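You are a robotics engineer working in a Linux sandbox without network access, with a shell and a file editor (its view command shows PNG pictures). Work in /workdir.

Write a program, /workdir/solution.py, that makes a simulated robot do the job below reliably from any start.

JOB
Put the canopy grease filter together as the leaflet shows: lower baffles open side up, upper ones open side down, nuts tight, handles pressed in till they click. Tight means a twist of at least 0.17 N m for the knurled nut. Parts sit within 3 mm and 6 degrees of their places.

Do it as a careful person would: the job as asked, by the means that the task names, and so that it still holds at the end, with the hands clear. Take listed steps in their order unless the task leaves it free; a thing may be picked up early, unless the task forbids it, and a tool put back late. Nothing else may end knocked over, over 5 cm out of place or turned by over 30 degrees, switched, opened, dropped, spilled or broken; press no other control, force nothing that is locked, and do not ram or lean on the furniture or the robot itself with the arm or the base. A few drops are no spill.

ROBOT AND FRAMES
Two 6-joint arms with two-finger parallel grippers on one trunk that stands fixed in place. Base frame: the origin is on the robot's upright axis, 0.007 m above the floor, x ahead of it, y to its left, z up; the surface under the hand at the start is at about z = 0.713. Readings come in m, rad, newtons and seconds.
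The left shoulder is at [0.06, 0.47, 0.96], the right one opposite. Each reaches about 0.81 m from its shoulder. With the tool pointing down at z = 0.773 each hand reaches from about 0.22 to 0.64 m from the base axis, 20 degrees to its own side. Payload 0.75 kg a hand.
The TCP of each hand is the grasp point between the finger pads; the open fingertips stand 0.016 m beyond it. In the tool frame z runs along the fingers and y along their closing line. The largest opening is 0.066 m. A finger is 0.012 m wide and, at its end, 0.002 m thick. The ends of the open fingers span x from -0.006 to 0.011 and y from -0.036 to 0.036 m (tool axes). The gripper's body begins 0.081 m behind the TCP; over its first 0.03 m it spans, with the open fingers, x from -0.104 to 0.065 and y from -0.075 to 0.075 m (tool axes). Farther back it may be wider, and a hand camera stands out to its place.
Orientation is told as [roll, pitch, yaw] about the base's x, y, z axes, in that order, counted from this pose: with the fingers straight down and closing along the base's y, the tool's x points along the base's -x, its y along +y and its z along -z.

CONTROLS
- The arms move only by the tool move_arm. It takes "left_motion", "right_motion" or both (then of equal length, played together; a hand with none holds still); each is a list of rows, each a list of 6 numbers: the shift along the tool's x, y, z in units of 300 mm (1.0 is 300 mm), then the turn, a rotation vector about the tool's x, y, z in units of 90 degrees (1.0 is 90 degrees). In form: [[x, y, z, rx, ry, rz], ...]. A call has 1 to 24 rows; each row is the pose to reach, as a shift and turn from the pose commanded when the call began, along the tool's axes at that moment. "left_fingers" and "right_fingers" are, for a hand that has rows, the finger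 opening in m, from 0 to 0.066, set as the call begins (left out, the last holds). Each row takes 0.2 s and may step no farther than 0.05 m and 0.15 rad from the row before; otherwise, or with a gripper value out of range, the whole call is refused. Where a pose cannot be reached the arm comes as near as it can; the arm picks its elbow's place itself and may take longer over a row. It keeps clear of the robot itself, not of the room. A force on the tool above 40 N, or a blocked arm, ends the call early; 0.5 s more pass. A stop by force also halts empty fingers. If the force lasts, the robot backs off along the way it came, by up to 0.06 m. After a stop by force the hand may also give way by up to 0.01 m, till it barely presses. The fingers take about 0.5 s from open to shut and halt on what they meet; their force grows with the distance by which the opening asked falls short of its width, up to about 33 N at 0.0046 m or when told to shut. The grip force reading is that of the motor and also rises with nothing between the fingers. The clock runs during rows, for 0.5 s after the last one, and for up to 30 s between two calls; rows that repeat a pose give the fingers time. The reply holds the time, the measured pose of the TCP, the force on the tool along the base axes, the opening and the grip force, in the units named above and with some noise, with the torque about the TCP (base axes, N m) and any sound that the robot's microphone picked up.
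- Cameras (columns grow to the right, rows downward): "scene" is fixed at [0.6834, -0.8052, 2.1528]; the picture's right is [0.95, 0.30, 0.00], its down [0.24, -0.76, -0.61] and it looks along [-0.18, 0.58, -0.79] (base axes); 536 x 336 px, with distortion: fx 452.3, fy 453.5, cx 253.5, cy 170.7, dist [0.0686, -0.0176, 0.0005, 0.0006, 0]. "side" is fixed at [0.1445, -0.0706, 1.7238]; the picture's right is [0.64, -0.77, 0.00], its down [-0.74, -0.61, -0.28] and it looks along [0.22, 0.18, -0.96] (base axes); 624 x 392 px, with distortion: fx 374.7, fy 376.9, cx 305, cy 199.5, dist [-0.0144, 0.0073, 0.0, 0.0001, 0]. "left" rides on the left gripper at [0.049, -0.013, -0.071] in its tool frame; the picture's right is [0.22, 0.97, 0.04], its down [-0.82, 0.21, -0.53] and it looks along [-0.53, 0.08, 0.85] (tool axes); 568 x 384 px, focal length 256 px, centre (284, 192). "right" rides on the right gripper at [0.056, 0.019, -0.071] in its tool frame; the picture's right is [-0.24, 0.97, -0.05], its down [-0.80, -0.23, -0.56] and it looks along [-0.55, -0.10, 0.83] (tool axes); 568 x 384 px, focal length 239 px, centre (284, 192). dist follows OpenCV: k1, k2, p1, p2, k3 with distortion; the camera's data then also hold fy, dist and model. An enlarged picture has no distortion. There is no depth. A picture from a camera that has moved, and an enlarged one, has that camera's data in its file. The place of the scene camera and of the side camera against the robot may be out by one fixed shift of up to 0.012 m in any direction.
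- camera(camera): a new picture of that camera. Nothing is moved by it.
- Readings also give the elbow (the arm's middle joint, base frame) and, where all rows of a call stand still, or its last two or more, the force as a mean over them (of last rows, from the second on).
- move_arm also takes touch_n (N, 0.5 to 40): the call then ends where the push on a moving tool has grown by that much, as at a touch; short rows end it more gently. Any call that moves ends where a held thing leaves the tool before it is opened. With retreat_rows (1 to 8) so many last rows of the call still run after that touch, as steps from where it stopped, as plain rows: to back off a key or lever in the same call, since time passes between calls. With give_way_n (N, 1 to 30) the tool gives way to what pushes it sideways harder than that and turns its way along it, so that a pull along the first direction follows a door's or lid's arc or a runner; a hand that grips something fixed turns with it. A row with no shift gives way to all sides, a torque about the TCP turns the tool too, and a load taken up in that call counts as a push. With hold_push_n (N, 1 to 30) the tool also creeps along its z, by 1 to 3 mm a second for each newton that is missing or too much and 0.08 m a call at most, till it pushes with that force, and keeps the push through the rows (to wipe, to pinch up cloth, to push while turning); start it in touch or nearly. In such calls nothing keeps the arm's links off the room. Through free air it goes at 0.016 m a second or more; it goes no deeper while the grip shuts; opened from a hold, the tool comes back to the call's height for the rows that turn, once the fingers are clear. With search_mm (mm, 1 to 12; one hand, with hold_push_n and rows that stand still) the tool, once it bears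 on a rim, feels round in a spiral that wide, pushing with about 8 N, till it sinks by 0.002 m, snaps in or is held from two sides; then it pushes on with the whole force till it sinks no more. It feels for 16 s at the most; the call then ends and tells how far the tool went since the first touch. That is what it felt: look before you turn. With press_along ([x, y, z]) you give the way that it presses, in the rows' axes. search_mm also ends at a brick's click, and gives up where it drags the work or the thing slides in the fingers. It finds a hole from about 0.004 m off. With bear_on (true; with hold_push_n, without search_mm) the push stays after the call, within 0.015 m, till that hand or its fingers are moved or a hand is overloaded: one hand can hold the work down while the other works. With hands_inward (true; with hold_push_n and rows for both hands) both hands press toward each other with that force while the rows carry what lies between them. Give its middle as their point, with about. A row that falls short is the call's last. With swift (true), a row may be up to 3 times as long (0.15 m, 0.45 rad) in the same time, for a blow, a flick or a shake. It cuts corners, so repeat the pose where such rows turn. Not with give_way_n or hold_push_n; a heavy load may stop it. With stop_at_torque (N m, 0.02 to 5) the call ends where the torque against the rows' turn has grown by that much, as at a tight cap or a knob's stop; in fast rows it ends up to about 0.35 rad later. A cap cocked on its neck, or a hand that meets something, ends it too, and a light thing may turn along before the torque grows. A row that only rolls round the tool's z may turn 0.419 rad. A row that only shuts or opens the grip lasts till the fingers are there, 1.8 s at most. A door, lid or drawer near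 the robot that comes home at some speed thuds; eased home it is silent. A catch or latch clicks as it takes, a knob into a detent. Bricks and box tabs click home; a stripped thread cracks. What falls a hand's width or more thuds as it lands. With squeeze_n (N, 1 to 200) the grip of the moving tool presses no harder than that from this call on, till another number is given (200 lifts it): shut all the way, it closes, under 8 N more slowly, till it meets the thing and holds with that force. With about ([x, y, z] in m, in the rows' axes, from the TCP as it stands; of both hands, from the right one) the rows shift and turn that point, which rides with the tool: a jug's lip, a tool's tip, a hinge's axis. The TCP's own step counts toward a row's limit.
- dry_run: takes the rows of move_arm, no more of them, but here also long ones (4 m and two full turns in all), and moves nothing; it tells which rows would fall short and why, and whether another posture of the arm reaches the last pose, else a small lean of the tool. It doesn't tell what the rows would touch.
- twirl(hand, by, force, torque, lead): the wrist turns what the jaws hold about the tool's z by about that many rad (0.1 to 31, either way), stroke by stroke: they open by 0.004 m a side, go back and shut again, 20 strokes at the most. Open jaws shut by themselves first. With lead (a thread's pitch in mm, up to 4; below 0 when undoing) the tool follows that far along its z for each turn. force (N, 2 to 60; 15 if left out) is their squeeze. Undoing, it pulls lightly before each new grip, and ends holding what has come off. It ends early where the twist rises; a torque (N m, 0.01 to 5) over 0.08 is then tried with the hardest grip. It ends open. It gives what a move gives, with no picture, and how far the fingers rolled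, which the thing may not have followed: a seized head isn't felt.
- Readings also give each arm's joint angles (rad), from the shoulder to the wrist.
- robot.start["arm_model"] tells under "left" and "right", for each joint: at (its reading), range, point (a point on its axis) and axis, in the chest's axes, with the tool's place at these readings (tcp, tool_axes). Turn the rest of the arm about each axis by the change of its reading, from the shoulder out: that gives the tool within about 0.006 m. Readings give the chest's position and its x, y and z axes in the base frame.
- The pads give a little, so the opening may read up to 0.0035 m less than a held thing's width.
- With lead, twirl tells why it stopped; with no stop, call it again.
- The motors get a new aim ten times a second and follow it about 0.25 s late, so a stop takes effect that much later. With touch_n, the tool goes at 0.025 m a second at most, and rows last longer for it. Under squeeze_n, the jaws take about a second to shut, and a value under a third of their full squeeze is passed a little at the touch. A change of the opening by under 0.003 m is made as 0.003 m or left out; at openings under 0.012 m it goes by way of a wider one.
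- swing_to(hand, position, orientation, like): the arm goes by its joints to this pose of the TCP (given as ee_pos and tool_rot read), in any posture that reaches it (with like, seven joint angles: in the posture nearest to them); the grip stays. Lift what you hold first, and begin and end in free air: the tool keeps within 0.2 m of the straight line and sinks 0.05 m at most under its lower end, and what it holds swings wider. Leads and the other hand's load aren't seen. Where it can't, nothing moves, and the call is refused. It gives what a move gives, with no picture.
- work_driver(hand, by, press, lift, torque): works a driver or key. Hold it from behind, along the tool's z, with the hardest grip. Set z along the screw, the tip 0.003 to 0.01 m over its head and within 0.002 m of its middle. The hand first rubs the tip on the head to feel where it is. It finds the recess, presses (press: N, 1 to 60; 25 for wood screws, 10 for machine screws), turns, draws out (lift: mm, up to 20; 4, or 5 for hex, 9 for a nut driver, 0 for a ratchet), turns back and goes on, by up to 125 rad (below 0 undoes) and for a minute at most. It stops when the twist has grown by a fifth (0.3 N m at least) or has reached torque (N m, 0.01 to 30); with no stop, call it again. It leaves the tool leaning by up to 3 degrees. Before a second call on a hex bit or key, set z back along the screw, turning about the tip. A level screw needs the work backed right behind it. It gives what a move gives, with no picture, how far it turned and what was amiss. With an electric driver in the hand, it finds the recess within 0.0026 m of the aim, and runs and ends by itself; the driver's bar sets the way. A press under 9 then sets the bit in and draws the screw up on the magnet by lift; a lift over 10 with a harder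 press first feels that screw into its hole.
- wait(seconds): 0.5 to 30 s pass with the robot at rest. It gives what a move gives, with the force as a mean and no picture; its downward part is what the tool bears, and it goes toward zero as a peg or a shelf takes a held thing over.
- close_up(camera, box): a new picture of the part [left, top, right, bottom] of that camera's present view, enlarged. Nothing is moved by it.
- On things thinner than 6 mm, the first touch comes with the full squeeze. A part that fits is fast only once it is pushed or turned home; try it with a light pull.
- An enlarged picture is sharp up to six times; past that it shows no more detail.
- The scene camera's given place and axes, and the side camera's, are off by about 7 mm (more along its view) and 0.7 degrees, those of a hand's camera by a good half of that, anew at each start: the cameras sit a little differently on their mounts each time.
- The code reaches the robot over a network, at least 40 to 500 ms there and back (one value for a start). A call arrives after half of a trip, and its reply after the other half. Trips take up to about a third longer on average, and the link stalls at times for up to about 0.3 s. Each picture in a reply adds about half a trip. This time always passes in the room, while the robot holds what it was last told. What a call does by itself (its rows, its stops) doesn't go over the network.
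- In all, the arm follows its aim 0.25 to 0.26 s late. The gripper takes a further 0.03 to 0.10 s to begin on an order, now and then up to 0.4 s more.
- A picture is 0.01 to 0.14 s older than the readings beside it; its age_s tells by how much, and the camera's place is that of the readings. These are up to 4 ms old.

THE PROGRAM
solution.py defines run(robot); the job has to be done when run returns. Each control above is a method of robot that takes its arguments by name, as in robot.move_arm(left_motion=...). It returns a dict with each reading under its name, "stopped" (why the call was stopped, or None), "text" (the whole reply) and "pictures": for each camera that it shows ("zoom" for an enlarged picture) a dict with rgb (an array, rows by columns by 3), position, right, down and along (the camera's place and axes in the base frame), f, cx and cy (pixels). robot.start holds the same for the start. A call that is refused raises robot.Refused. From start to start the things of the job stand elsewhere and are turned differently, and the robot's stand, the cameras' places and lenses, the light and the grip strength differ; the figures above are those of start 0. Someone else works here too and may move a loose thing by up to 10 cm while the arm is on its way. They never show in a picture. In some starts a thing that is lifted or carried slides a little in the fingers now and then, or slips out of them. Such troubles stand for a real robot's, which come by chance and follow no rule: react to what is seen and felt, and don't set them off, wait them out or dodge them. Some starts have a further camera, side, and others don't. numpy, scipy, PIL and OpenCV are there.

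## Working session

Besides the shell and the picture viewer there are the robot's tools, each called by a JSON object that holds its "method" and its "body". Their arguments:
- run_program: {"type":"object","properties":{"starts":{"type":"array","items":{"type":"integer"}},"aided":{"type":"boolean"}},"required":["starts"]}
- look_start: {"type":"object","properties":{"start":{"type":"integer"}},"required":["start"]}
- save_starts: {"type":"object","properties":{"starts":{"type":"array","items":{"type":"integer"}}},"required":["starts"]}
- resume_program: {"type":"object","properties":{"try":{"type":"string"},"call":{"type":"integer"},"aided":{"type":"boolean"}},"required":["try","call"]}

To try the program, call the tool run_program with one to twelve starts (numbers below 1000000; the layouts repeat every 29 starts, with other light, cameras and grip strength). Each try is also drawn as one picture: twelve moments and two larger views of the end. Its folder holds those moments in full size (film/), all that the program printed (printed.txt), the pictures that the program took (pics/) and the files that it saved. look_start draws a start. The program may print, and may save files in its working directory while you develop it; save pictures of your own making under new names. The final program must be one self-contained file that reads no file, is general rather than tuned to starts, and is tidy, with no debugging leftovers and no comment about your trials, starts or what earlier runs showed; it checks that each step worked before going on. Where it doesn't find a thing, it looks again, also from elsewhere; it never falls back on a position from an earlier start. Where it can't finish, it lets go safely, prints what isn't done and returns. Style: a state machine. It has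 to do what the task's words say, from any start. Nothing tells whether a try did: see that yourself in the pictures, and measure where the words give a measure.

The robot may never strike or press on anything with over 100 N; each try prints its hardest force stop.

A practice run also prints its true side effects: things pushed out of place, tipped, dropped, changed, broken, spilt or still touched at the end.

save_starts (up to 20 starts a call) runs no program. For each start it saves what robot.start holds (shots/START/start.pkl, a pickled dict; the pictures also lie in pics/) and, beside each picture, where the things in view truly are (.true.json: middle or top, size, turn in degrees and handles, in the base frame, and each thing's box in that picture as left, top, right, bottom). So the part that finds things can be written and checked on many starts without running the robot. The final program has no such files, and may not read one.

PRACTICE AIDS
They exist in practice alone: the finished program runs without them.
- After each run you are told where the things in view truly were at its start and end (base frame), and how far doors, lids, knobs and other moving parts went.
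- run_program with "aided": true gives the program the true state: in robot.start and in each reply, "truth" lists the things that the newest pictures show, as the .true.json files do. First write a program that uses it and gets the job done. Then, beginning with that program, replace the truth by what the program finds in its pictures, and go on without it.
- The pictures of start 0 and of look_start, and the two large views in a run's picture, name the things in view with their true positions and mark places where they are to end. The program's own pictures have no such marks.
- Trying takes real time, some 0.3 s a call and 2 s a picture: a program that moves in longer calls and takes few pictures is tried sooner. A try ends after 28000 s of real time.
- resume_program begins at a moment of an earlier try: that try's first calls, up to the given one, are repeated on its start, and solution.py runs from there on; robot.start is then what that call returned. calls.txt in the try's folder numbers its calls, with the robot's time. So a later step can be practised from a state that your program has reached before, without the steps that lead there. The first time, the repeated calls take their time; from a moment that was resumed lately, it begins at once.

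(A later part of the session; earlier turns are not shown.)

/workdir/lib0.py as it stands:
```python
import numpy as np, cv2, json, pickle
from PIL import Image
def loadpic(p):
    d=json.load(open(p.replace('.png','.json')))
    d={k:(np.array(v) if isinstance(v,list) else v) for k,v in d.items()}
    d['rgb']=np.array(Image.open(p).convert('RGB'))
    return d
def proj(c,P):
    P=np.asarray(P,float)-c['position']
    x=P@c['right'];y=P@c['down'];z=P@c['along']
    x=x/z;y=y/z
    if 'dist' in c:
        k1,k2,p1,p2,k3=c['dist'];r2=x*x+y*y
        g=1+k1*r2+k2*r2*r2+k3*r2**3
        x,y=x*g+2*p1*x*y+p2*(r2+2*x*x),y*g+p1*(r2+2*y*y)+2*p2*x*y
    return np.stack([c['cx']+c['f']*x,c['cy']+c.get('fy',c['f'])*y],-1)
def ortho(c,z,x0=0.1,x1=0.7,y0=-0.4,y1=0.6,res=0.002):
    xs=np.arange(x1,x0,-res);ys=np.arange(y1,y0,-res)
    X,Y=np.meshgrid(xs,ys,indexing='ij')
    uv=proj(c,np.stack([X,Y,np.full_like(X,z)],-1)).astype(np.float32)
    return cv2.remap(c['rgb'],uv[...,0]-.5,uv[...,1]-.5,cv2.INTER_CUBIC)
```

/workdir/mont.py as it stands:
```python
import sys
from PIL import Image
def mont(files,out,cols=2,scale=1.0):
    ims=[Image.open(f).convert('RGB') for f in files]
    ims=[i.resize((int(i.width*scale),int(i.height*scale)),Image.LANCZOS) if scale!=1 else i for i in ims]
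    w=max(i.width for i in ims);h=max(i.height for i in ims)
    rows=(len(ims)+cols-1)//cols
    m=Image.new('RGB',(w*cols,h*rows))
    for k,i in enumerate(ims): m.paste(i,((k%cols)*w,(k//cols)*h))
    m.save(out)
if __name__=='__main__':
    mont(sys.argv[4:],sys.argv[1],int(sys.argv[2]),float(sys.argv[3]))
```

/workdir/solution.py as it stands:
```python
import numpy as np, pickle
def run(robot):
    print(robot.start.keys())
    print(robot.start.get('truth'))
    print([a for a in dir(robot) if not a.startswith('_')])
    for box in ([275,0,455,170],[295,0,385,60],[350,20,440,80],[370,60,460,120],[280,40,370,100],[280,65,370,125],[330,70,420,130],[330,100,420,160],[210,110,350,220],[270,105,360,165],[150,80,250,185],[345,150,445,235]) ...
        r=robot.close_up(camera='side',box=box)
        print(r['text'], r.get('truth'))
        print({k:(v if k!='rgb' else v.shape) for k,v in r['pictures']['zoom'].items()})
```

View /workdir/tmp/a.png

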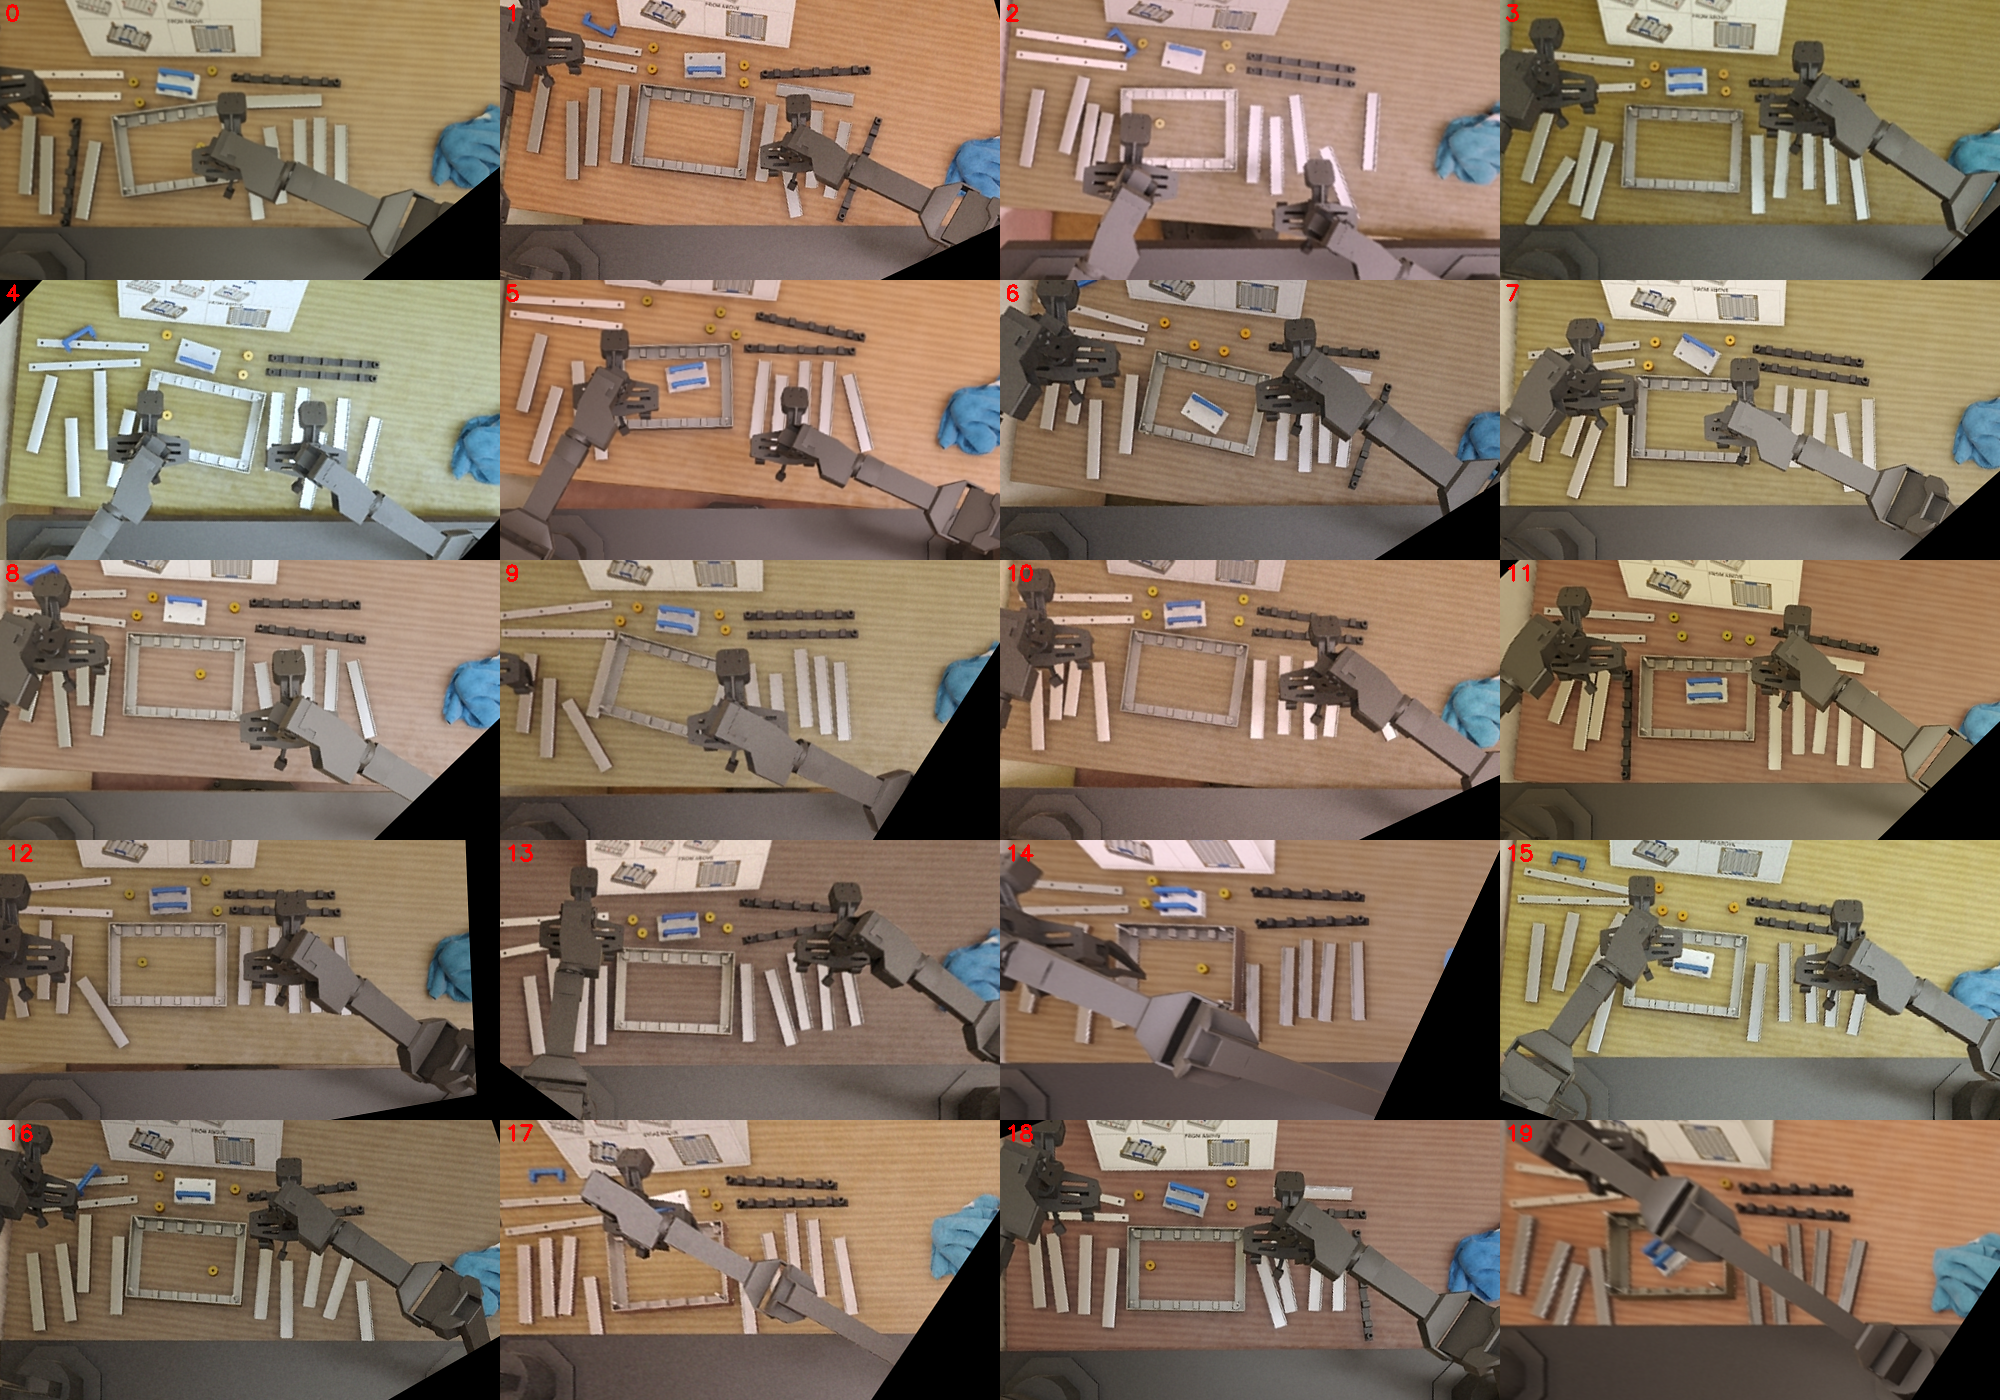

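{"method": "save_starts", "body": {"starts": [29,30,31,32,33,34,35,36,37,38,58,59,60,63,64,87,88,92,290005,580006]}}

```text
shots/29: start.pkl, 
shots/30: start.pkl, 
shots/31: start.pkl, 
shots/32: start.pkl, 
shots/33: start.pkl, 
shots/34: start.pkl, 
shots/35: start.pkl, 
shots/36: start.pkl, 
shots/37: start.pkl, 
shots/38: start.pkl, 
shots/58: start.pkl, 
shots/59: start.pkl, 
shots/60: start.pkl, 
shots/63: start.pkl, 
shots/64: start.pkl, 
shots/87: start.pkl, 
shots/88: start.pkl, 
shots/92: start.pkl, 
shots/290005: start.pkl, 
shots/580006: start.pkl, 
```

```bash
cd /workdir; python3 -c "
from lib0 import *
from mont import mont
fs=[]
for i in [29, 30, 31, 32, 33, 34, 35, 36, 37, 38, 58, 59, 60, 63, 64, 87, 88, 92, 290005, 580006]:
    d=pickle.load(open(f'shots/{i}/start.pkl','rb'))
    s=d['pictures']['scene'];c=d['pictures'].get('side',s)
    print(i,'side' in d['pictures'],s['position'],s['f'],s['rgb'].shape,d['pictures']['left']['rgb'].shape,d['left_ee_pos'],d['right_ee_pos'])
    o=ortho(c,0.713,0.05,0.75,-0.6,0.65,0.0025)
    cv2.putText(o,str(i)+' (%d)'%(i%29),(5,20),0,0.7,(255,0,0),2)
    Image.fromarray(o).save(f'tmp/o{i}.png');fs.append(f'tmp/o{i}.png')
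mont(fs,'tmp/a.png',4)
"
```

```text
29 True [ 0.7761 -0.3451  1.4646] 330.2 (336, 536, 3) (384, 568, 3) [0.3301, 0.2971, 1.0385] [0.3531, -0.0164, 0.9574]
30 True [ 0.7729 -0.4736  1.4527] 312.3 (336, 536, 3) (384, 568, 3) [0.3733, 0.3526, 1.0362] [0.3507, -0.0476, 1.002]
31 True [ 0.6544 -0.5435  1.521 ] 322.6 (336, 536, 3) (384, 568, 3) [0.4291, 0.3478, 0.9939] [0.2831, -0.0624, 1.0218]
32 True [-0.1957 -0.4082  1.3582] 420.3 (336, 536, 3) (384, 568, 3) [0.3679, 0.354, 1.0292] [0.352, -0.0385, 0.9678]
33 True [ 0.7694 -0.4579  1.4475] 309.2 (336, 536, 3) (384, 568, 3) [0.4219, 0.2909, 1.007] [0.346, -0.0748, 0.9657]
34 True [-0.1518 -0.6014  2.2752] 443.4 (336, 536, 3) (384, 568, 3) [0.3838, 0.3454, 1.0729] [0.344, -0.0814, 1.0014]
35 True [ 0.7939 -0.2788  1.6405] 305.2 (336, 536, 3) (384, 568, 3) [0.3745, 0.1863, 1.0156] [0.4065, -0.0958, 0.9551]
36 True [ 0.6249 -0.5252  1.4823] 340.2 (336, 536, 3) (384, 568, 3) [0.3794, 0.2872, 1.0726] [0.3496, -0.055, 1.0132]
37 True [ 0.8613 -0.4134  1.4989] 336.4 (336, 536, 3) (384, 568, 3) [0.3469, 0.234, 1.0371] [0.3536, -0.0207, 0.9785]
38 True [ 0.7629 -0.4265  1.471 ] 301.3 (336, 536, 3) (384, 568, 3) [0.3757, 0.3992, 1.0284] [0.2886, -0.0309, 1.0626]
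58 True [ 0.6979 -0.3997  1.461 ] 345.1 (336, 536, 3) (384, 568, 3) [0.3623, 0.3492, 1.0274] [0.2893, 0.0032, 0.9244]
59 True [ 0.5847 -0.7664  1.7397] 433.0 (336, 536, 3) (384, 568, 3) [0.4071, 0.331, 0.961] [0.353, -0.0325, 1.0175]
60 True [-0.2456 -1.0021  1.9661] 461.4 (336, 536, 3) (384, 568, 3) [0.4143, 0.3587, 1.0151] [0.3503, -0.0517, 0.9962]
63 True [ 0.8302 -0.3993  1.5393] 299.1 (336, 536, 3) (384, 568, 3) [0.3469, 0.3054, 1.0018] [0.3514, -0.0406, 1.0196]
64 True [ 0.4824 -0.9367  1.5876] 456.8 (336, 536, 3) (384, 568, 3) [0.4483, 0.315, 0.9626] [0.3451, -0.0739, 0.9752]
87 True [ 0.7212 -0.3759  1.4716] 381.6 (336, 536, 3) (384, 568, 3) [0.3705, 0.3137, 1.0412] [0.353, -0.026, 0.9878]
88 True [ 0.8166 -0.2901  1.5853] 323.8 (336, 536, 3) (384, 568, 3) [0.378, 0.2487, 1.0206] [0.289, -0.0221, 1.0057]
92 True [-0.1574 -0.6075  2.2692] 447.8 (336, 536, 3) (384, 568, 3) [0.395, 0.2985, 1.0292] [0.2824, -0.0662, 1.0715]
290005 True [ 0.0048 -0.6273  1.7948] 436.4 (336, 536, 3) (384, 568, 3) [0.3778, 0.2456, 1.0528] [0.2879, -0.0309, 1.0355]
580006 True [ 0.7728 -0.3167  1.6288] 314.3 (336, 536, 3) (384, 568, 3) [0.3157, 0.1604, 1.0527] [0.3432, -0.0844, 0.9885]
```

View /workdir/tmp/a.png

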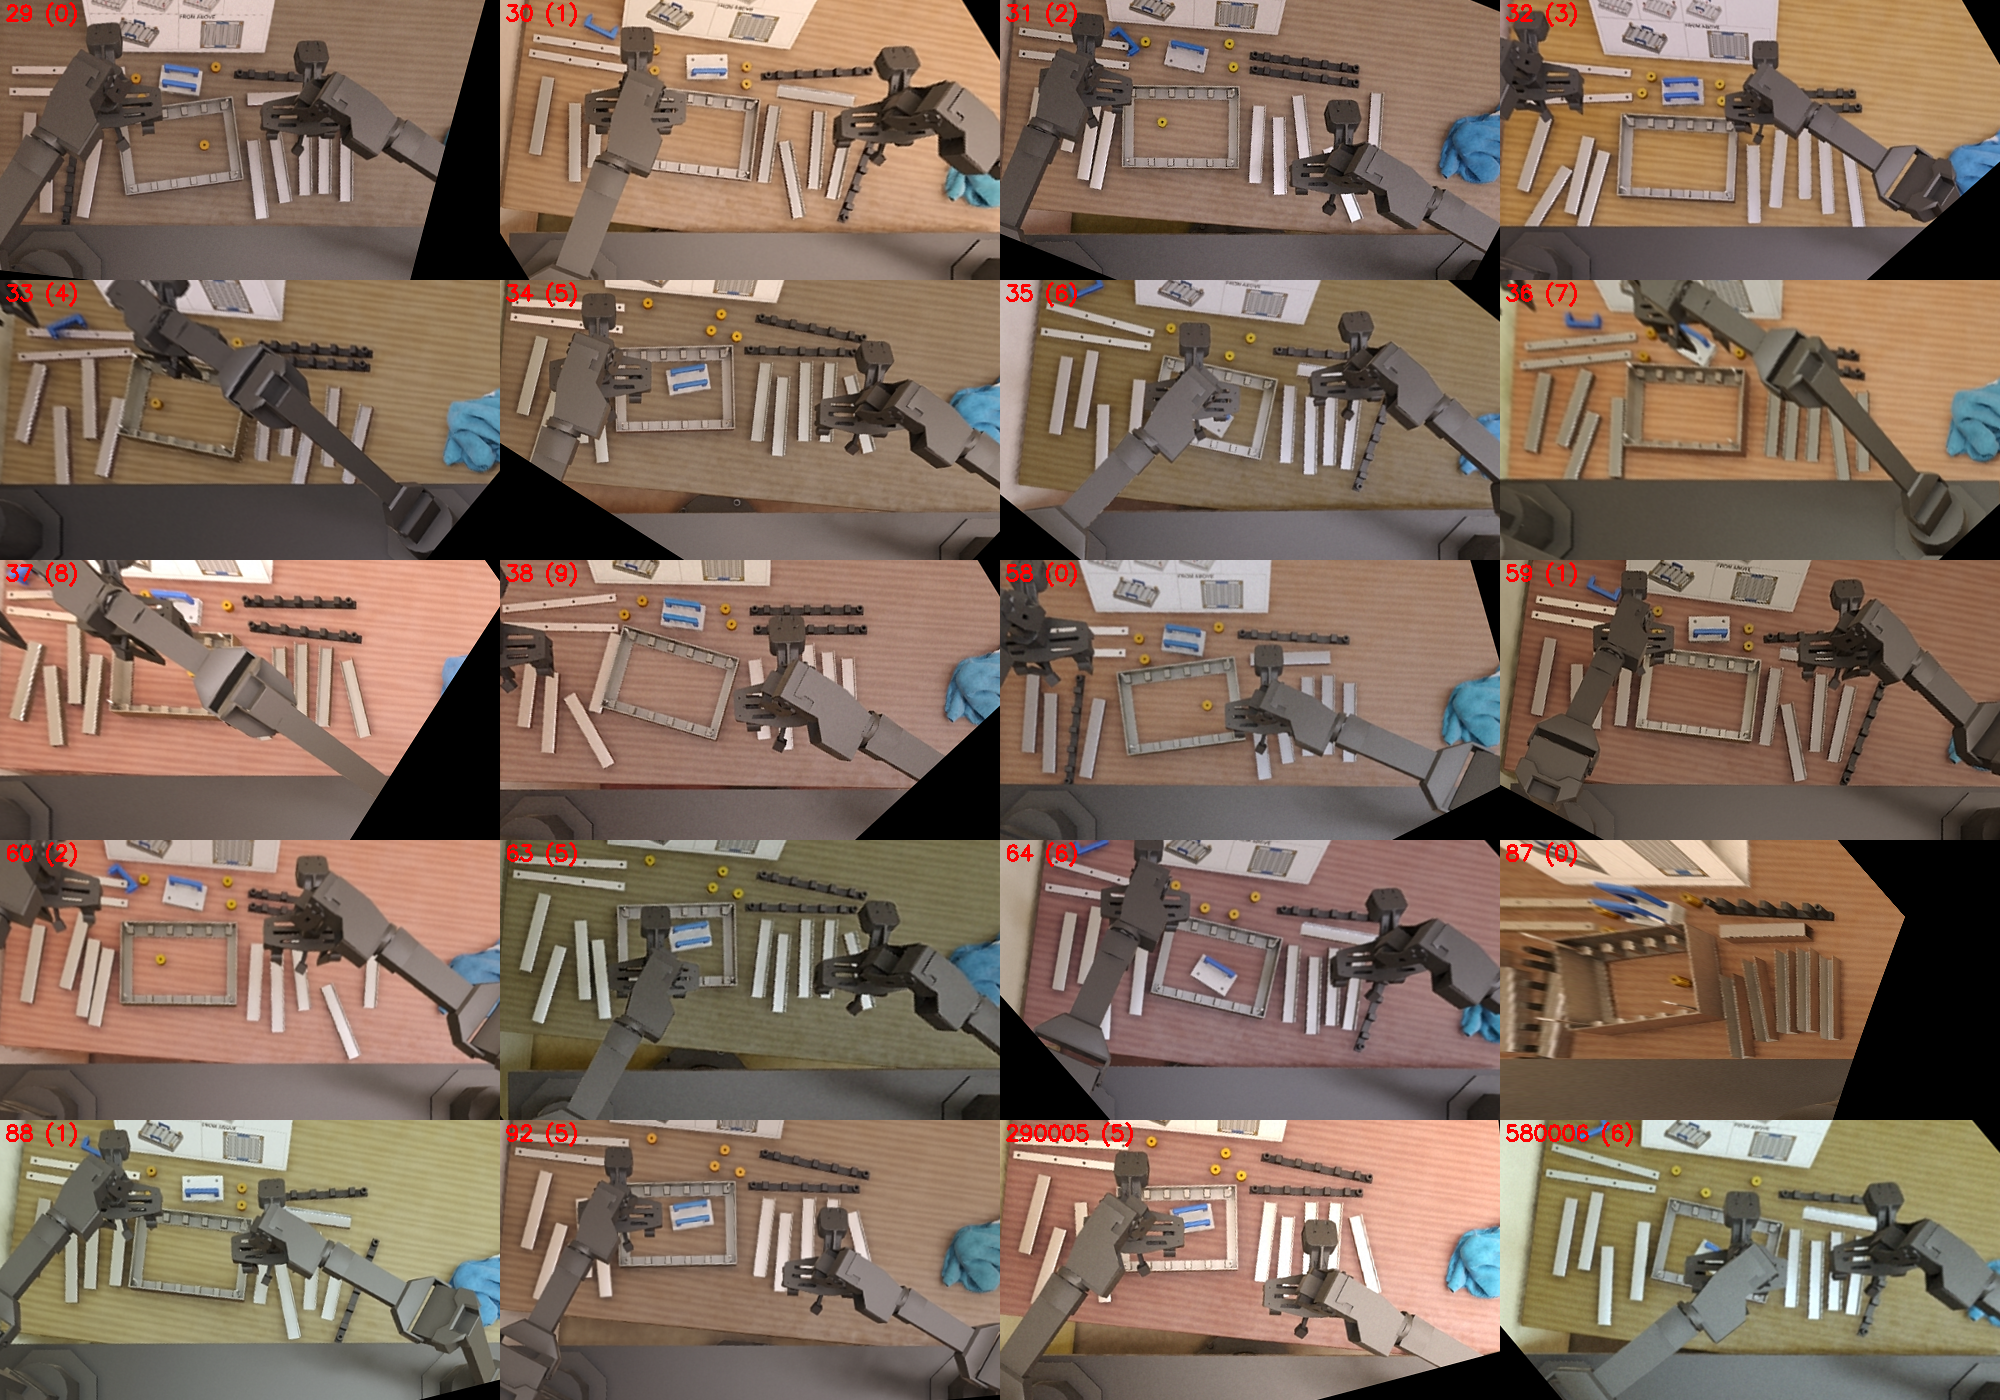

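```bash
cd /workdir; cat > xbase.py <<'EOF'
import numpy as np, pickle, time
from scipy.spatial.transform import Rotation as Rot
R0=np.diag([-1.,1,-1])
def rpy(r,p,y): return Rot.from_euler('xyz',[r,p,y]).as_matrix()@R0
class Arm:
    def __init__(s,robot,name):
        s.robot=robot;s.n=name;s.read(robot.start);s.cp=s.p.copy();s.cR=s.R.copy();s.log=[]
    def read(s,r):
        s.r=r;s.p=np.array(r[s.n+'_ee_pos']);s.R=rpy(*r[s.n+'_tool_rot']);s.q=np.array(r[s.n+'_joint angles']);s.w=r[s.n+'_grip_width'];s.F=np.array(r[s.n+'_ft_force'])
    def go(s,p=None,R=None,hold=1,step=0.04,fingers=None,n=None,quiet=False,**kw):
        p=s.cp if p is None else np.array(p,float);R=s.cR if R is None else R
        d=s.cR.T@(p-s.cp);w=Rot.from_matrix(s.cR.T@R).as_rotvec()
        n=n or int(max(1,np.ceil(max(np.linalg.norm(d)/step,np.linalg.norm(w)/0.14))))
        if n+hold>24:
            s.go((p+s.cp)/2,s.cR@Rot.from_rotvec(w/2).as_matrix(),0,step,fingers,quiet=True,**kw);return s.go(p,R,hold,step,fingers,**kw)
        rows=[[*(d*k/n/0.3),*(w*k/n/(np.pi/2))] for k in range(1,n+1)]
        rows=[[float(x) for x in r] for r in rows];rows+=[rows[-1]]*hold
        a={s.n+'_motion':rows}
        if fingers is not None:a[s.n+'_fingers']=fingers
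        t=time.time();r=s.robot.move_arm(**a,**kw);s.read(r);s.cp=p;s.cR=R
        if not quiet: s.show(time.time()-t)
        return r
    def show(s,dt=0):
        r=s.r
        print(s.n,'t',r['t'],'cmd',s.cp.round(4),'err mm',((s.p-s.cp)*1e3).round(1),'deg',np.degrees(Rot.from_matrix(s.R@s.cR.T).as_rotvec()).round(2),'F',s.F,'w',s.w,r[s.n+'_grip_force'],r['stopped'],list(r['pictures']),'%.1f'%dt)
EOF
cat xbase.py > solution.py; cat >> solution.py <<'EOF'
def run(robot):
    L=Arm(robot,'left');R=Arm(robot,'right')
    r=R.go([0.35,-0.2,0.92],rpy(0,0,0));print(r['text'])
    t=time.time();r=robot.camera(camera='right');print(r['text'],list(r),time.time()-t)
    r=L.go([0.36,0.18,0.88],rpy(0,0.3,0));print(r['text'])
    t=time.time();r=robot.camera(camera='left');print(time.time()-t)
    t=time.time();r=robot.close_up(camera='left',box=[0,0,568,384]);print(r['text'],list(r),time.time()-t)
    t=time.time();r=robot.close_up(camera='left',box=[142,0,426,192]);print(r['text'],time.time()-t)
    L.go([0.36,0.18,0.80],rpy(0,0,0))
    robot.camera(camera='left')
    for ax in range(3):
        for d in [1,1,1,1,1,1,-1,-1,-1,-1,-1,-1,-1,-1,-1,-1,-1,-1]:
            p=L.cp.copy();p[ax]+=d*0.001;L.go(p,hold=0)
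    L.go([0.36,0.18,0.80],rpy(0,0,-1.57),fingers=0.02)
    robot.camera(camera='left')
    L.go(fingers=0.0,hold=3)
    robot.camera(camera='left')
    robot.close_up(camera='left',box=[240,120,380,220])
    robot.camera(camera='scene')
    print(robot.dry_run(left_motion=[[-1.5,0,0,0,0,0]])['text'])
    print(robot.wait(seconds=1)['text'])
EOF
```

```text
(no output)
```

{"method": "run_program", "body": {"starts": [3]}}

```text
start 3: the program ran to its end; ended at 56 s after 70 calls; force stops 0; side effects: none; picture: runs/005_start3/film.png
truly, at the start (base frame, m): 
truly, at the end (base frame, m): 
 -2.3] w 0.0659 0.1 None [] 0.5
left t 42.0 cmd [0.354 0.174 0.803] err mm [-1.8  5.4 -5.4] deg [ 1.09  0.8  -0.12] F [-1.2  2.2 -1.9] w 0.0659 0.1 None [] 0.5
left t 42.8 cmd [0.354 0.174 0.802] err mm [-1.6  5.3 -4.4] deg [ 0.97  0.69 -0.12] F [-0.9  0.9 -0.1] w 0.0659 0.1 None [] 0.5
left t 43.6 cmd [0.354 0.174 0.801] err mm [-1.2  4.7 -3.4] deg [ 0.92  0.57 -0.12] F [-1.4  2.1  0.3] w 0.0659 0.1 None [] 0.5
left t 44.4 cmd [0.354 0.174 0.8  ] err mm [-0.6  4.3 -2.5] deg [ 0.8   0.51 -0.12] F [-4.   4.3  1. ] w 0.0659 0.0 None [] 0.5
left t 45.2 cmd [0.354 0.174 0.799] err mm [-0.2  3.9 -1.5] deg [ 0.69  0.4  -0.12] F [-2.9  2.5  1.2] w 0.0659 0.0 None [] 0.5
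left t 46.0 cmd [0.354 0.174 0.798] err mm [ 0.2  3.4 -0.3] deg [ 0.52  0.17 -0.06] F [-2.1  3.8  1.5] w 0.0659 0.0 None [] 0.7
left t 46.8 cmd [0.354 0.174 0.797] err mm [0.3 3.3 0.7] deg [ 0.52  0.17 -0.06] F [-1.4  2.2  1.1] w 0.0659 0.2 None [] 0.5
left t 47.6 cmd [0.354 0.174 0.796] err mm [0.7 2.9 1.6] deg [ 0.4   0.11 -0.06] F [-2.   2.4  2.6] w 0.0659 0.1 None [] 0.5
left t 48.4 cmd [0.354 0.174 0.795] err mm [1.5 2.3 2.2] deg [ 0.29 -0.11 -0.11] F [-3.6  3.9  2.4] w 0.0659 0.1 None [] 0.6
left t 49.2 cmd [0.354 0.174 0.794] err mm [1.8 2.  3.2] deg [ 0.17 -0.11 -0.11] F [-2.4  3.2  3. ] w 0.0659 0.0 None [] 0.6
left t 52.4 cmd [0.36 0.18 0.8 ] err mm [-0.1  1.4 -2.8] deg [ 0.4  -0.23  0.23] F [-1.5  0.7 -0.3] w 0.0205 0.0 None [] 2.1
left t 54.1 cmd [0.36 0.18 0.8 ] err mm [-0.6  1.9 -2.8] deg [ 0.63 -0.11  0.23] F [-3.2  2.7 -0.4] w 0.0 22.7 None [] 1.0
left hand would fall short: row 1 (row 1: joint 2 at its end (1 is at the shoulder); short by 0.216 m and 0.0 rad; no clear posture reaches the last pose from here)
t: 56.2
left_ee_pos: [0.3594, 0.1819, 0.7972]
left_tool_rot: [0.002, 0.011, -1.566]
left_ft_force: [-1.2, 1.8, -0.3]
left_mean force: [-3.16, 2.25, -0.85]
left_wrist_torque: [-0.2, -0.15, 0.05]
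left_grip_width: 0.0
left_grip_force: 22.7
left_joint angles: [0.77, 0.489, 0.0, 1.812, -0.012, 0.848, -0.789]
left_elbow: [0.1989, 0.335, 1.197]
right_ee_pos: [0.3505, -0.1975, 0.9147]
right_tool_rot: [-0.005, 0.016, -0.004]
right_ft_force: [6.7, 5.2, -0.9]
right_mean force: [6.34, 6.35, -0.58]
right_wrist_torque: [-0.17, 0.16, 0.0]
right_grip_width: 0.0659
right_grip_force: 0.1
right_joint angles: [0.749, 0.236, 0.0, 1.759, 0.009, 1.162, 0.749]
right_elbow: [0.154, -0.383, 1.2381]
chest position: [0.0002, 0.0001, 0.9601]
chest axes: [[1.0, 0.0, 0.0], [0.0, 1.0, 0.0], [0.0, 0.0, 1.0]]
```

```bash
cd /workdir; D=$(ls -d runs/* | tail -1); cat $D/printed.txt; ls $D/pics
```

```text
right t 1.8 cmd [ 0.35 -0.2   0.92] err mm [ 0.6  2.9 -5.2] deg [-0.28  0.92 -0.23] F [ 6.4  6.3 -0.7] w 0.0659 0.1 None [] 1.3
t: 1.8
left_ee_pos: [0.3999, 0.3875, 0.9512]
left_tool_rot: [0.002, 0.011, 0.0]
left_ft_force: [-0.1, -0.4, -0.2]
left_wrist_torque: [0.0, 0.07, 0.02]
left_grip_width: 0.0659
left_grip_force: 0.1
left_joint angles: [0.237, 0.04, 0.0, 1.894, 0.002, 1.22, 0.236]
left_elbow: [0.129, 0.4529, 1.2569]
right_ee_pos: [0.3506, -0.1971, 0.9148]
right_tool_rot: [-0.005, 0.016, -0.004]
right_ft_force: [6.4, 6.3, -0.7]
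right_wrist_torque: [-0.2, 0.13, 0.01]
right_grip_width: 0.0659
right_grip_force: 0.1
right_joint angles: [0.75, 0.236, 0.0, 1.758, 0.009, 1.164, 0.749]
right_elbow: [0.154, -0.383, 1.2381]
right joints allow a turn about the tool's z of: [2.269, -3.665]
chest position: [0.0002, 0.0001, 0.9601]
chest axes: [[1.0, 0.0, 0.0], [0.0, 1.0, 0.0], [0.0, 0.0, 1.0]]
taken ['stopped', 'text', 'taken', 'pictures'] 0.4537961483001709
left t 4.0 cmd [0.36 0.18 0.88] err mm [-0.5  2.8  1.9] deg [ 0.17 -0.57  0.12] F [-7.2  6.  -0.7] w 0.0659 0.0 None [] 1.4
t: 4.0
left_ee_pos: [0.3595, 0.1828, 0.8819]
left_tool_rot: [0.003, 0.29, 0.003]
left_ft_force: [-7.2, 6.0, -0.7]
left_wrist_torque: [-0.11, -0.19, 0.0]
left_grip_width: 0.0659
left_grip_force: 0.0
left_joint angles: [0.679, 0.463, 0.0, 1.552, 0.183, 1.36, 0.621]
left_elbow: [0.206, 0.3531, 1.2021]
right_ee_pos: [0.3506, -0.1974, 0.9146]
right_tool_rot: [-0.005, 0.016, -0.004]
right_ft_force: [6.5, 6.4, -0.7]
right_wrist_torque: [-0.19, 0.1, 0.02]
right_grip_width: 0.0659
right_grip_force: 0.2
right_joint angles: [0.749, 0.236, 0.0, 1.758, 0.009, 1.162, 0.749]
right_elbow: [0.154, -0.383, 1.2381]
left joints allow a turn about the tool's z of: [3.665, -2.443]
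chest position: [0.0002, 0.0001, 0.9601]
chest axes: [[1.0, 0.0, 0.0], [0.0, 1.0, 0.0], [0.0, 0.0, 1.0]]
0.4652261734008789
1.00 times; it has an f, cx and cy of its own ['stopped', 'text', '1.00 times; it has an f, cx and cy of its own', 'pictures'] 0.4678831100463867
2.00 times; it has an f, cx and cy of its own 0.38382792472839355
left t 5.9 cmd [0.36 0.18 0.8 ] err mm [ 4.8 -0.6  6.4] deg [-0.29 -0.52 -0.  ] F [ 2.1 -1.4  3.4] w 0.0659 0.1 None [] 1.0
left t 6.8 cmd [0.361 0.18  0.8  ] err mm [3.7 0.  5.2] deg [-0.11 -0.4  -0.11] F [0.4 1.6 2.2] w 0.0659 0.0 None [] 0.6
left t 7.6 cmd [0.362 0.18  0.8  ] err mm [2.6 0.  5.1] deg [-0.11 -0.4  -0.11] F [-1.2  0.6  2.6] w 0.0659 0.1 None [] 0.5
left t 8.4 cmd [0.363 0.18  0.8  ] err mm [1.6 0.  5.1] deg [-0.11 -0.4  -0.11] F [-0.5  1.4  2.6] w 0.0659 0.1 None [] 0.6
left t 9.2 cmd [0.364 0.18  0.8  ] err mm [0.5 0.  4. ] deg [-0.   -0.29 -0.11] F [-3.7  2.7  2.5] w 0.0659 0.1 None [] 0.5
left t 10.0 cmd [0.365 0.18  0.8  ] err mm [-0.3  1.2  2.7] deg [ 0.11 -0.17  0.  ] F [-5.6  4.8  1.8] w 0.0659 0.0 None [] 0.6
left t 10.8 cmd [0.366 0.18  0.8  ] err mm [-0.6  1.6  1.7] deg [ 0.17 -0.11  0.  ] F [-6.4  6.3  1.7] w 0.0659 0.1 None [] 0.5
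left t 11.6 cmd [0.365 0.18  0.8  ] err mm [0.5 1.6 1.6] deg [ 0.17 -0.11  0.  ] F [-5.1  4.   1.6] w 0.0659 0.2 None [] 0.6
left t 12.4 cmd [0.364 0.18  0.8  ] err mm [1.5 1.5 1.6] deg [ 0.17 -0.11  0.  ] F [-1.8  0.8  0.3] w 0.0659 0.1 None [] 0.8
left t 13.2 cmd [0.363 0.18  0.8  ] err mm [2.5 1.5 1.6] deg [ 0.17 -0.11  0.  ] F [-0.4 -0.1  2. ] w 0.0659 0.0 None [] 0.5
left t 14.0 cmd [0.362 0.18  0.8  ] err mm [3.5 1.5 1.6] deg [ 0.17 -0.11  0.  ] F [ 1.4 -0.1  0.6] w 0.0659 0.1 None [] 0.5
left t 14.8 cmd [0.361 0.18  0.8  ] err mm [3.5 0.5 1.3] deg [ 0.17 -0.11 -0.11] F [ 3.1 -2.9  2.2] w 0.0659 0.0 None [] 0.5
left t 15.6 cmd [0.36 0.18 0.8 ] err mm [2.9 0.8 0.8] deg [ 0.29 -0.06 -0.11] F [ 3.3 -3.   0.2] w 0.0659 0.2 None [] 0.6
left t 16.4 cmd [0.359 0.18  0.8  ] err mm [3.9 0.8 0.8] deg [ 0.29 -0.06 -0.11] F [ 3.7 -3.4  1.2] w 0.0659 0.0 None [] 0.6
left t 17.2 cmd [0.358 0.18  0.8  ] err mm [ 3.1  1.5 -1. ] deg [ 0.4   0.11 -0.11] F [ 3.8 -3.3  1. ] w 0.0659 0.0 None [] 0.5
left t 18.0 cmd [0.357 0.18  0.8  ] err mm [ 2.4  1.7 -1.9] deg [ 0.52  0.23 -0.12] F [ 3.8 -4.6  0.3] w 0.0659 0.0 None [] 0.8
left t 18.8 cmd [0.356 0.18  0.8  ] err mm [ 2.6  1.4 -2.1] deg [ 0.52  0.23 -0.12] F [ 4.6 -3.6 -0.4] w 0.0659 0.0 None [] 0.6
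left t 19.6 cmd [0.355 0.18  0.8  ] err mm [ 3.   1.6 -3. ] deg [ 0.52  0.23 -0.12] F [ 5.2 -3.7  0.2] w 0.0659 0.1 None [] 0.6
left t 20.4 cmd [0.354 0.18  0.8  ] err mm [ 3.2  1.4 -3.4] deg [ 0.52  0.34 -0.12] F [ 4.6 -3.7 -1.1] w 0.0659 0.0 None [] 0.5
left t 21.2 cmd [0.354 0.181 0.8  ] err mm [ 2.5  1.  -3.9] deg [ 0.63  0.34 -0.12] F [ 4.9 -4.4 -0.3] w 0.0659 0.1 None [] 0.5
left t 22.0 cmd [0.354 0.182 0.8  ] err mm [ 0.9  1.3 -5.1] deg [ 0.69  0.51 -0.12] F [ 5.2 -5.5 -0.6] w 0.0659 0.0 None [] 0.5
left t 22.8 cmd [0.354 0.183 0.8  ] err mm [ 0.7  0.5 -5.3] deg [ 0.69  0.51 -0.12] F [ 5.  -4.9 -2.3] w 0.0659 0.1 None [] 0.6
left t 23.6 cmd [0.354 0.184 0.8  ] err mm [ 0.4  0.1 -5.7] deg [ 0.8   0.51 -0.12] F [ 4.6 -5.3 -1.5] w 0.0659 0.0 None [] 0.8
left t 24.4 cmd [0.354 0.185 0.8  ] err mm [ 0.7  1.2 -6.6] deg [ 0.92  0.63 -0.01] F [ 6.1 -6.  -1.8] w 0.0659 0.0 None [] 0.5
left t 25.2 cmd [0.354 0.186 0.8  ] err mm [ 0.2  1.5 -7.6] deg [ 0.97  0.69 -0.01] F [ 5.5 -5.2 -2.6] w 0.0659 0.0 None [] 0.6
left t 26.0 cmd [0.354 0.185 0.8  ] err mm [ 0.2  2.7 -7.7] deg [ 0.97  0.69 -0.01] F [ 5.2 -5.1 -2.3] w 0.0659 0.1 None [] 0.5
left t 26.8 cmd [0.354 0.184 0.8  ] err mm [ 0.2  3.7 -7.7] deg [ 0.97  0.69 -0.01] F [ 2.2 -0.9 -3.4] w 0.0659 0.1 None [] 0.5
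left t 27.6 cmd [0.354 0.183 0.8  ] err mm [-0.1  4.3 -7.8] deg [ 0.97  0.69 -0.12] F [ 3.4 -1.7 -2.8] w 0.0659 0.1 None [] 0.5
left t 28.4 cmd [0.354 0.182 0.8  ] err mm [-0.9  4.6 -7.7] deg [ 0.97  0.69 -0.12] F [-1.   0.1 -1.7] w 0.0659 0.1 None [] 0.5
left t 29.2 cmd [0.354 0.181 0.8  ] err mm [-1.7  5.2 -7.8] deg [ 0.97  0.69 -0.12] F [-2.4  4.3 -2.1] w 0.0659 0.2 None [] 0.8
left t 30.0 cmd [0.354 0.18  0.8  ] err mm [-1.2  5.4 -7.4] deg [ 0.92  0.69 -0.12] F [-3.3  4.2 -2.7] w 0.0659 0.1 None [] 0.6
left t 30.8 cmd [0.354 0.179 0.8  ] err mm [-1.5  5.9 -7.2] deg [ 0.92  0.69 -0.12] F [-3.2  2.7 -3.8] w 0.0659 0.1 None [] 0.5
left t 31.6 cmd [0.354 0.178 0.8  ] err mm [-1.1  5.  -6.2] deg [ 0.8   0.51 -0.12] F [-2.4  4.9 -1.9] w 0.0659 0.1 None [] 0.5
left t 32.4 cmd [0.354 0.177 0.8  ] err mm [-0.8  4.8 -5.6] deg [ 0.69  0.51 -0.12] F [-3.5  4.  -2.1] w 0.0659 0.1 None [] 0.5
left t 33.2 cmd [0.354 0.176 0.8  ] err mm [-0.5  4.3 -4.5] deg [ 0.63  0.29 -0.12] F [-3.9  4.7 -1.6] w 0.0659 0.1 None [] 0.5
left t 34.0 cmd [0.354 0.175 0.8  ] err mm [-0.1  4.8 -3.9] deg [ 0.63  0.29 -0.12] F [-4.9  4.5 -0.5] w 0.0659 0.0 None [] 0.5
left t 34.8 cmd [0.354 0.174 0.8  ] err mm [ 0.1  4.5 -3.2] deg [ 0.63  0.29 -0.12] F [-4.3  4.8 -0.5] w 0.0659 0.1 None [] 0.7
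left t 35.6 cmd [0.354 0.174 0.801] err mm [ 0.   4.6 -4.2] deg [ 0.63  0.29 -0.12] F [-3.9  3.5 -1.1] w 0.0659 0.0 None [] 0.6
left t 36.4 cmd [0.354 0.174 0.802] err mm [-0.3  4.9 -5.2] deg [ 0.69  0.4  -0.12] F [-3.2  3.7 -2. ] w 0.0659 0.1 None [] 0.5
left t 37.2 cmd [0.354 0.174 0.803] err mm [-0.7  5.3 -5.6] deg [ 0.92  0.57 -0.12] F [-2.9  3.8 -2.5] w 0.0659 0.1 None [] 0.5
left t 38.0 cmd [0.354 0.174 0.804] err mm [-0.7  5.4 -6.6] deg [ 0.92  0.57 -0.12] F [-1.8  2.2 -2.1] w 0.0659 0.0 None [] 0.5
left t 38.8 cmd [0.354 0.174 0.805] err mm [-1.   5.7 -7.6] deg [ 0.97  0.69 -0.12] F [-1.4  2.  -3.1] w 0.0659 0.2 None [] 0.5
left t 39.6 cmd [0.354 0.174 0.806] err mm [-2.1  5.8 -8.7] deg [ 1.09  0.8  -0.12] F [-2.5  2.9 -3.3] w 0.0659 0.2 None [] 0.5
left t 40.4 cmd [0.354 0.174 0.805] err mm [-1.8  5.5 -7.4] deg [ 1.09  0.8  -0.12] F [-2.7  3.6 -2.4] w 0.0659 0.0 None [] 0.8
left t 41.2 cmd [0.354 0.174 0.804] err mm [-1.8  5.4 -6.4] deg [ 1.09  0.8  -0.12] F [-0.9  1.7 -2.3] w 0.0659 0.1 None [] 0.5
left t 42.0 cmd [0.354 0.174 0.803] err mm [-1.8  5.4 -5.4] deg [ 1.09  0.8  -0.12] F [-1.2  2.2 -1.9] w 0.0659 0.1 None [] 0.5
left t 42.8 cmd [0.354 0.174 0.802] err mm [-1.6  5.3 -4.4] deg [ 0.97  0.69 -0.12] F [-0.9  0.9 -0.1] w 0.0659 0.1 None [] 0.5
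left t 43.6 cmd [0.354 0.174 0.801] err mm [-1.2  4.7 -3.4] deg [ 0.92  0.57 -0.12] F [-1.4  2.1  0.3] w 0.0659 0.1 None [] 0.5
left t 44.4 cmd [0.354 0.174 0.8  ] err mm [-0.6  4.3 -2.5] deg [ 0.8   0.51 -0.12] F [-4.   4.3  1. ] w 0.0659 0.0 None [] 0.5
left t 45.2 cmd [0.354 0.174 0.799] err mm [-0.2  3.9 -1.5] deg [ 0.69  0.4  -0.12] F [-2.9  2.5  1.2] w 0.0659 0.0 None [] 0.5
left t 46.0 cmd [0.354 0.174 0.798] err mm [ 0.2  3.4 -0.3] deg [ 0.52  0.17 -0.06] F [-2.1  3.8  1.5] w 0.0659 0.0 None [] 0.7
left t 46.8 cmd [0.354 0.174 0.797] err mm [0.3 3.3 0.7] deg [ 0.52  0.17 -0.06] F [-1.4  2.2  1.1] w 0.0659 0.2 None [] 0.5
left t 47.6 cmd [0.354 0.174 0.796] err mm [0.7 2.9 1.6] deg [ 0.4   0.11 -0.06] F [-2.   2.4  2.6] w 0.0659 0.1 None [] 0.5
left t 48.4 cmd [0.354 0.174 0.795] err mm [1.5 2.3 2.2] deg [ 0.29 -0.11 -0.11] F [-3.6  3.9  2.4] w 0.0659 0.1 None [] 0.6
left t 49.2 cmd [0.354 0.174 0.794] err mm [1.8 2.  3.2] deg [ 0.17 -0.11 -0.11] F [-2.4  3.2  3. ] w 0.0659 0.0 None [] 0.6
left t 52.4 cmd [0.36 0.18 0.8 ] err mm [-0.1  1.4 -2.8] deg [ 0.4  -0.23  0.23] F [-1.5  0.7 -0.3] w 0.0205 0.0 None [] 2.1
left t 54.1 cmd [0.36 0.18 0.8 ] err mm [-0.6  1.9 -2.8] deg [ 0.63 -0.11  0.23] F [-3.2  2.7 -0.4] w 0.0 22.7 None [] 1.0
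left hand would fall short: row 1 (row 1: joint 2 at its end (1 is at the shoulder); short by 0.216 m and 0.0 rad; no clear posture reaches the last pose from here)
t: 56.2
left_ee_pos: [0.3594, 0.1819, 0.7972]
left_tool_rot: [0.002, 0.011, -1.566]
left_ft_force: [-1.2, 1.8, -0.3]
left_mean force: [-3.16, 2.25, -0.85]
left_wrist_torque: [-0.2, -0.15, 0.05]
left_grip_width: 0.0
left_grip_force: 22.7
left_joint angles: [0.77, 0.489, 0.0, 1.812, -0.012, 0.848, -0.789]
left_elbow: [0.1989, 0.335, 1.197]
right_ee_pos: [0.3505, -0.1975, 0.9147]
right_tool_rot: [-0.005, 0.016, -0.004]
right_ft_force: [6.7, 5.2, -0.9]
right_mean force: [6.34, 6.35, -0.58]
right_wrist_torque: [-0.17, 0.16, 0.0]
right_grip_width: 0.0659
right_grip_force: 0.1
right_joint angles: [0.749, 0.236, 0.0, 1.759, 0.009, 1.162, 0.749]
right_elbow: [0.154, -0.383, 1.2381]
chest position: [0.0002, 0.0001, 0.9601]
chest axes: [[1.0, 0.0, 0.0], [0.0, 1.0, 0.0], [0.0, 0.0, 1.0]]
000_left.json
000_left.png
000_right.json
000_right.png
000_scene.json
000_scene.png
000_side.json
000_side.png
002_right.json
002_right.png
004_left.json
004_left.png
005_zoom.json
005_zoom.png
006_zoom.json
006_zoom.png
009_left.json
009_left.png
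073_left.json
073_left.png
075_left.json
075_left.png
076_zoom.json
076_zoom.png
077_scene.json
077_scene.png
```

```bash
cd /workdir; P=runs/005_start3/pics; python3 mont.py tmp/a.png 3 1 $P/002_right.png $P/004_left.png $P/005_zoom.png $P/006_zoom.png $P/009_left.png $P/073_left.png $P/075_left.png $P/076_zoom.png $P/077_scene.png; cat $P/00[456]*.json
```

```text
{"position": [0.3339, 0.1656, 0.9626], "right": [-0.2194, 0.9727, 0.0754], "down": [0.9047, 0.1739, 0.389], "along": [0.3653, 0.1535, -0.9181], "f": 243.1, "cx": 284.0, "cy": 192.0, "age_s": 0.043}{"position": [0.3339, 0.1653, 0.9626], "right": [-0.219, 0.9728, 0.0759], "down": [0.905, 0.1734, 0.3887], "along": [0.3649, 0.1537, -0.9182], "f": 243.1, "cx": 284.0, "cy": 192.0, "age_s": 0.05}{"position": [0.3338, 0.1654, 0.9626], "right": [-0.2188, 0.9728, 0.0765], "down": [0.9053, 0.1731, 0.3881], "along": [0.3642, 0.1541, -0.9184], "f": 486.2, "cx": 284.0, "cy": 384.0, "age_s": 0.024}
```

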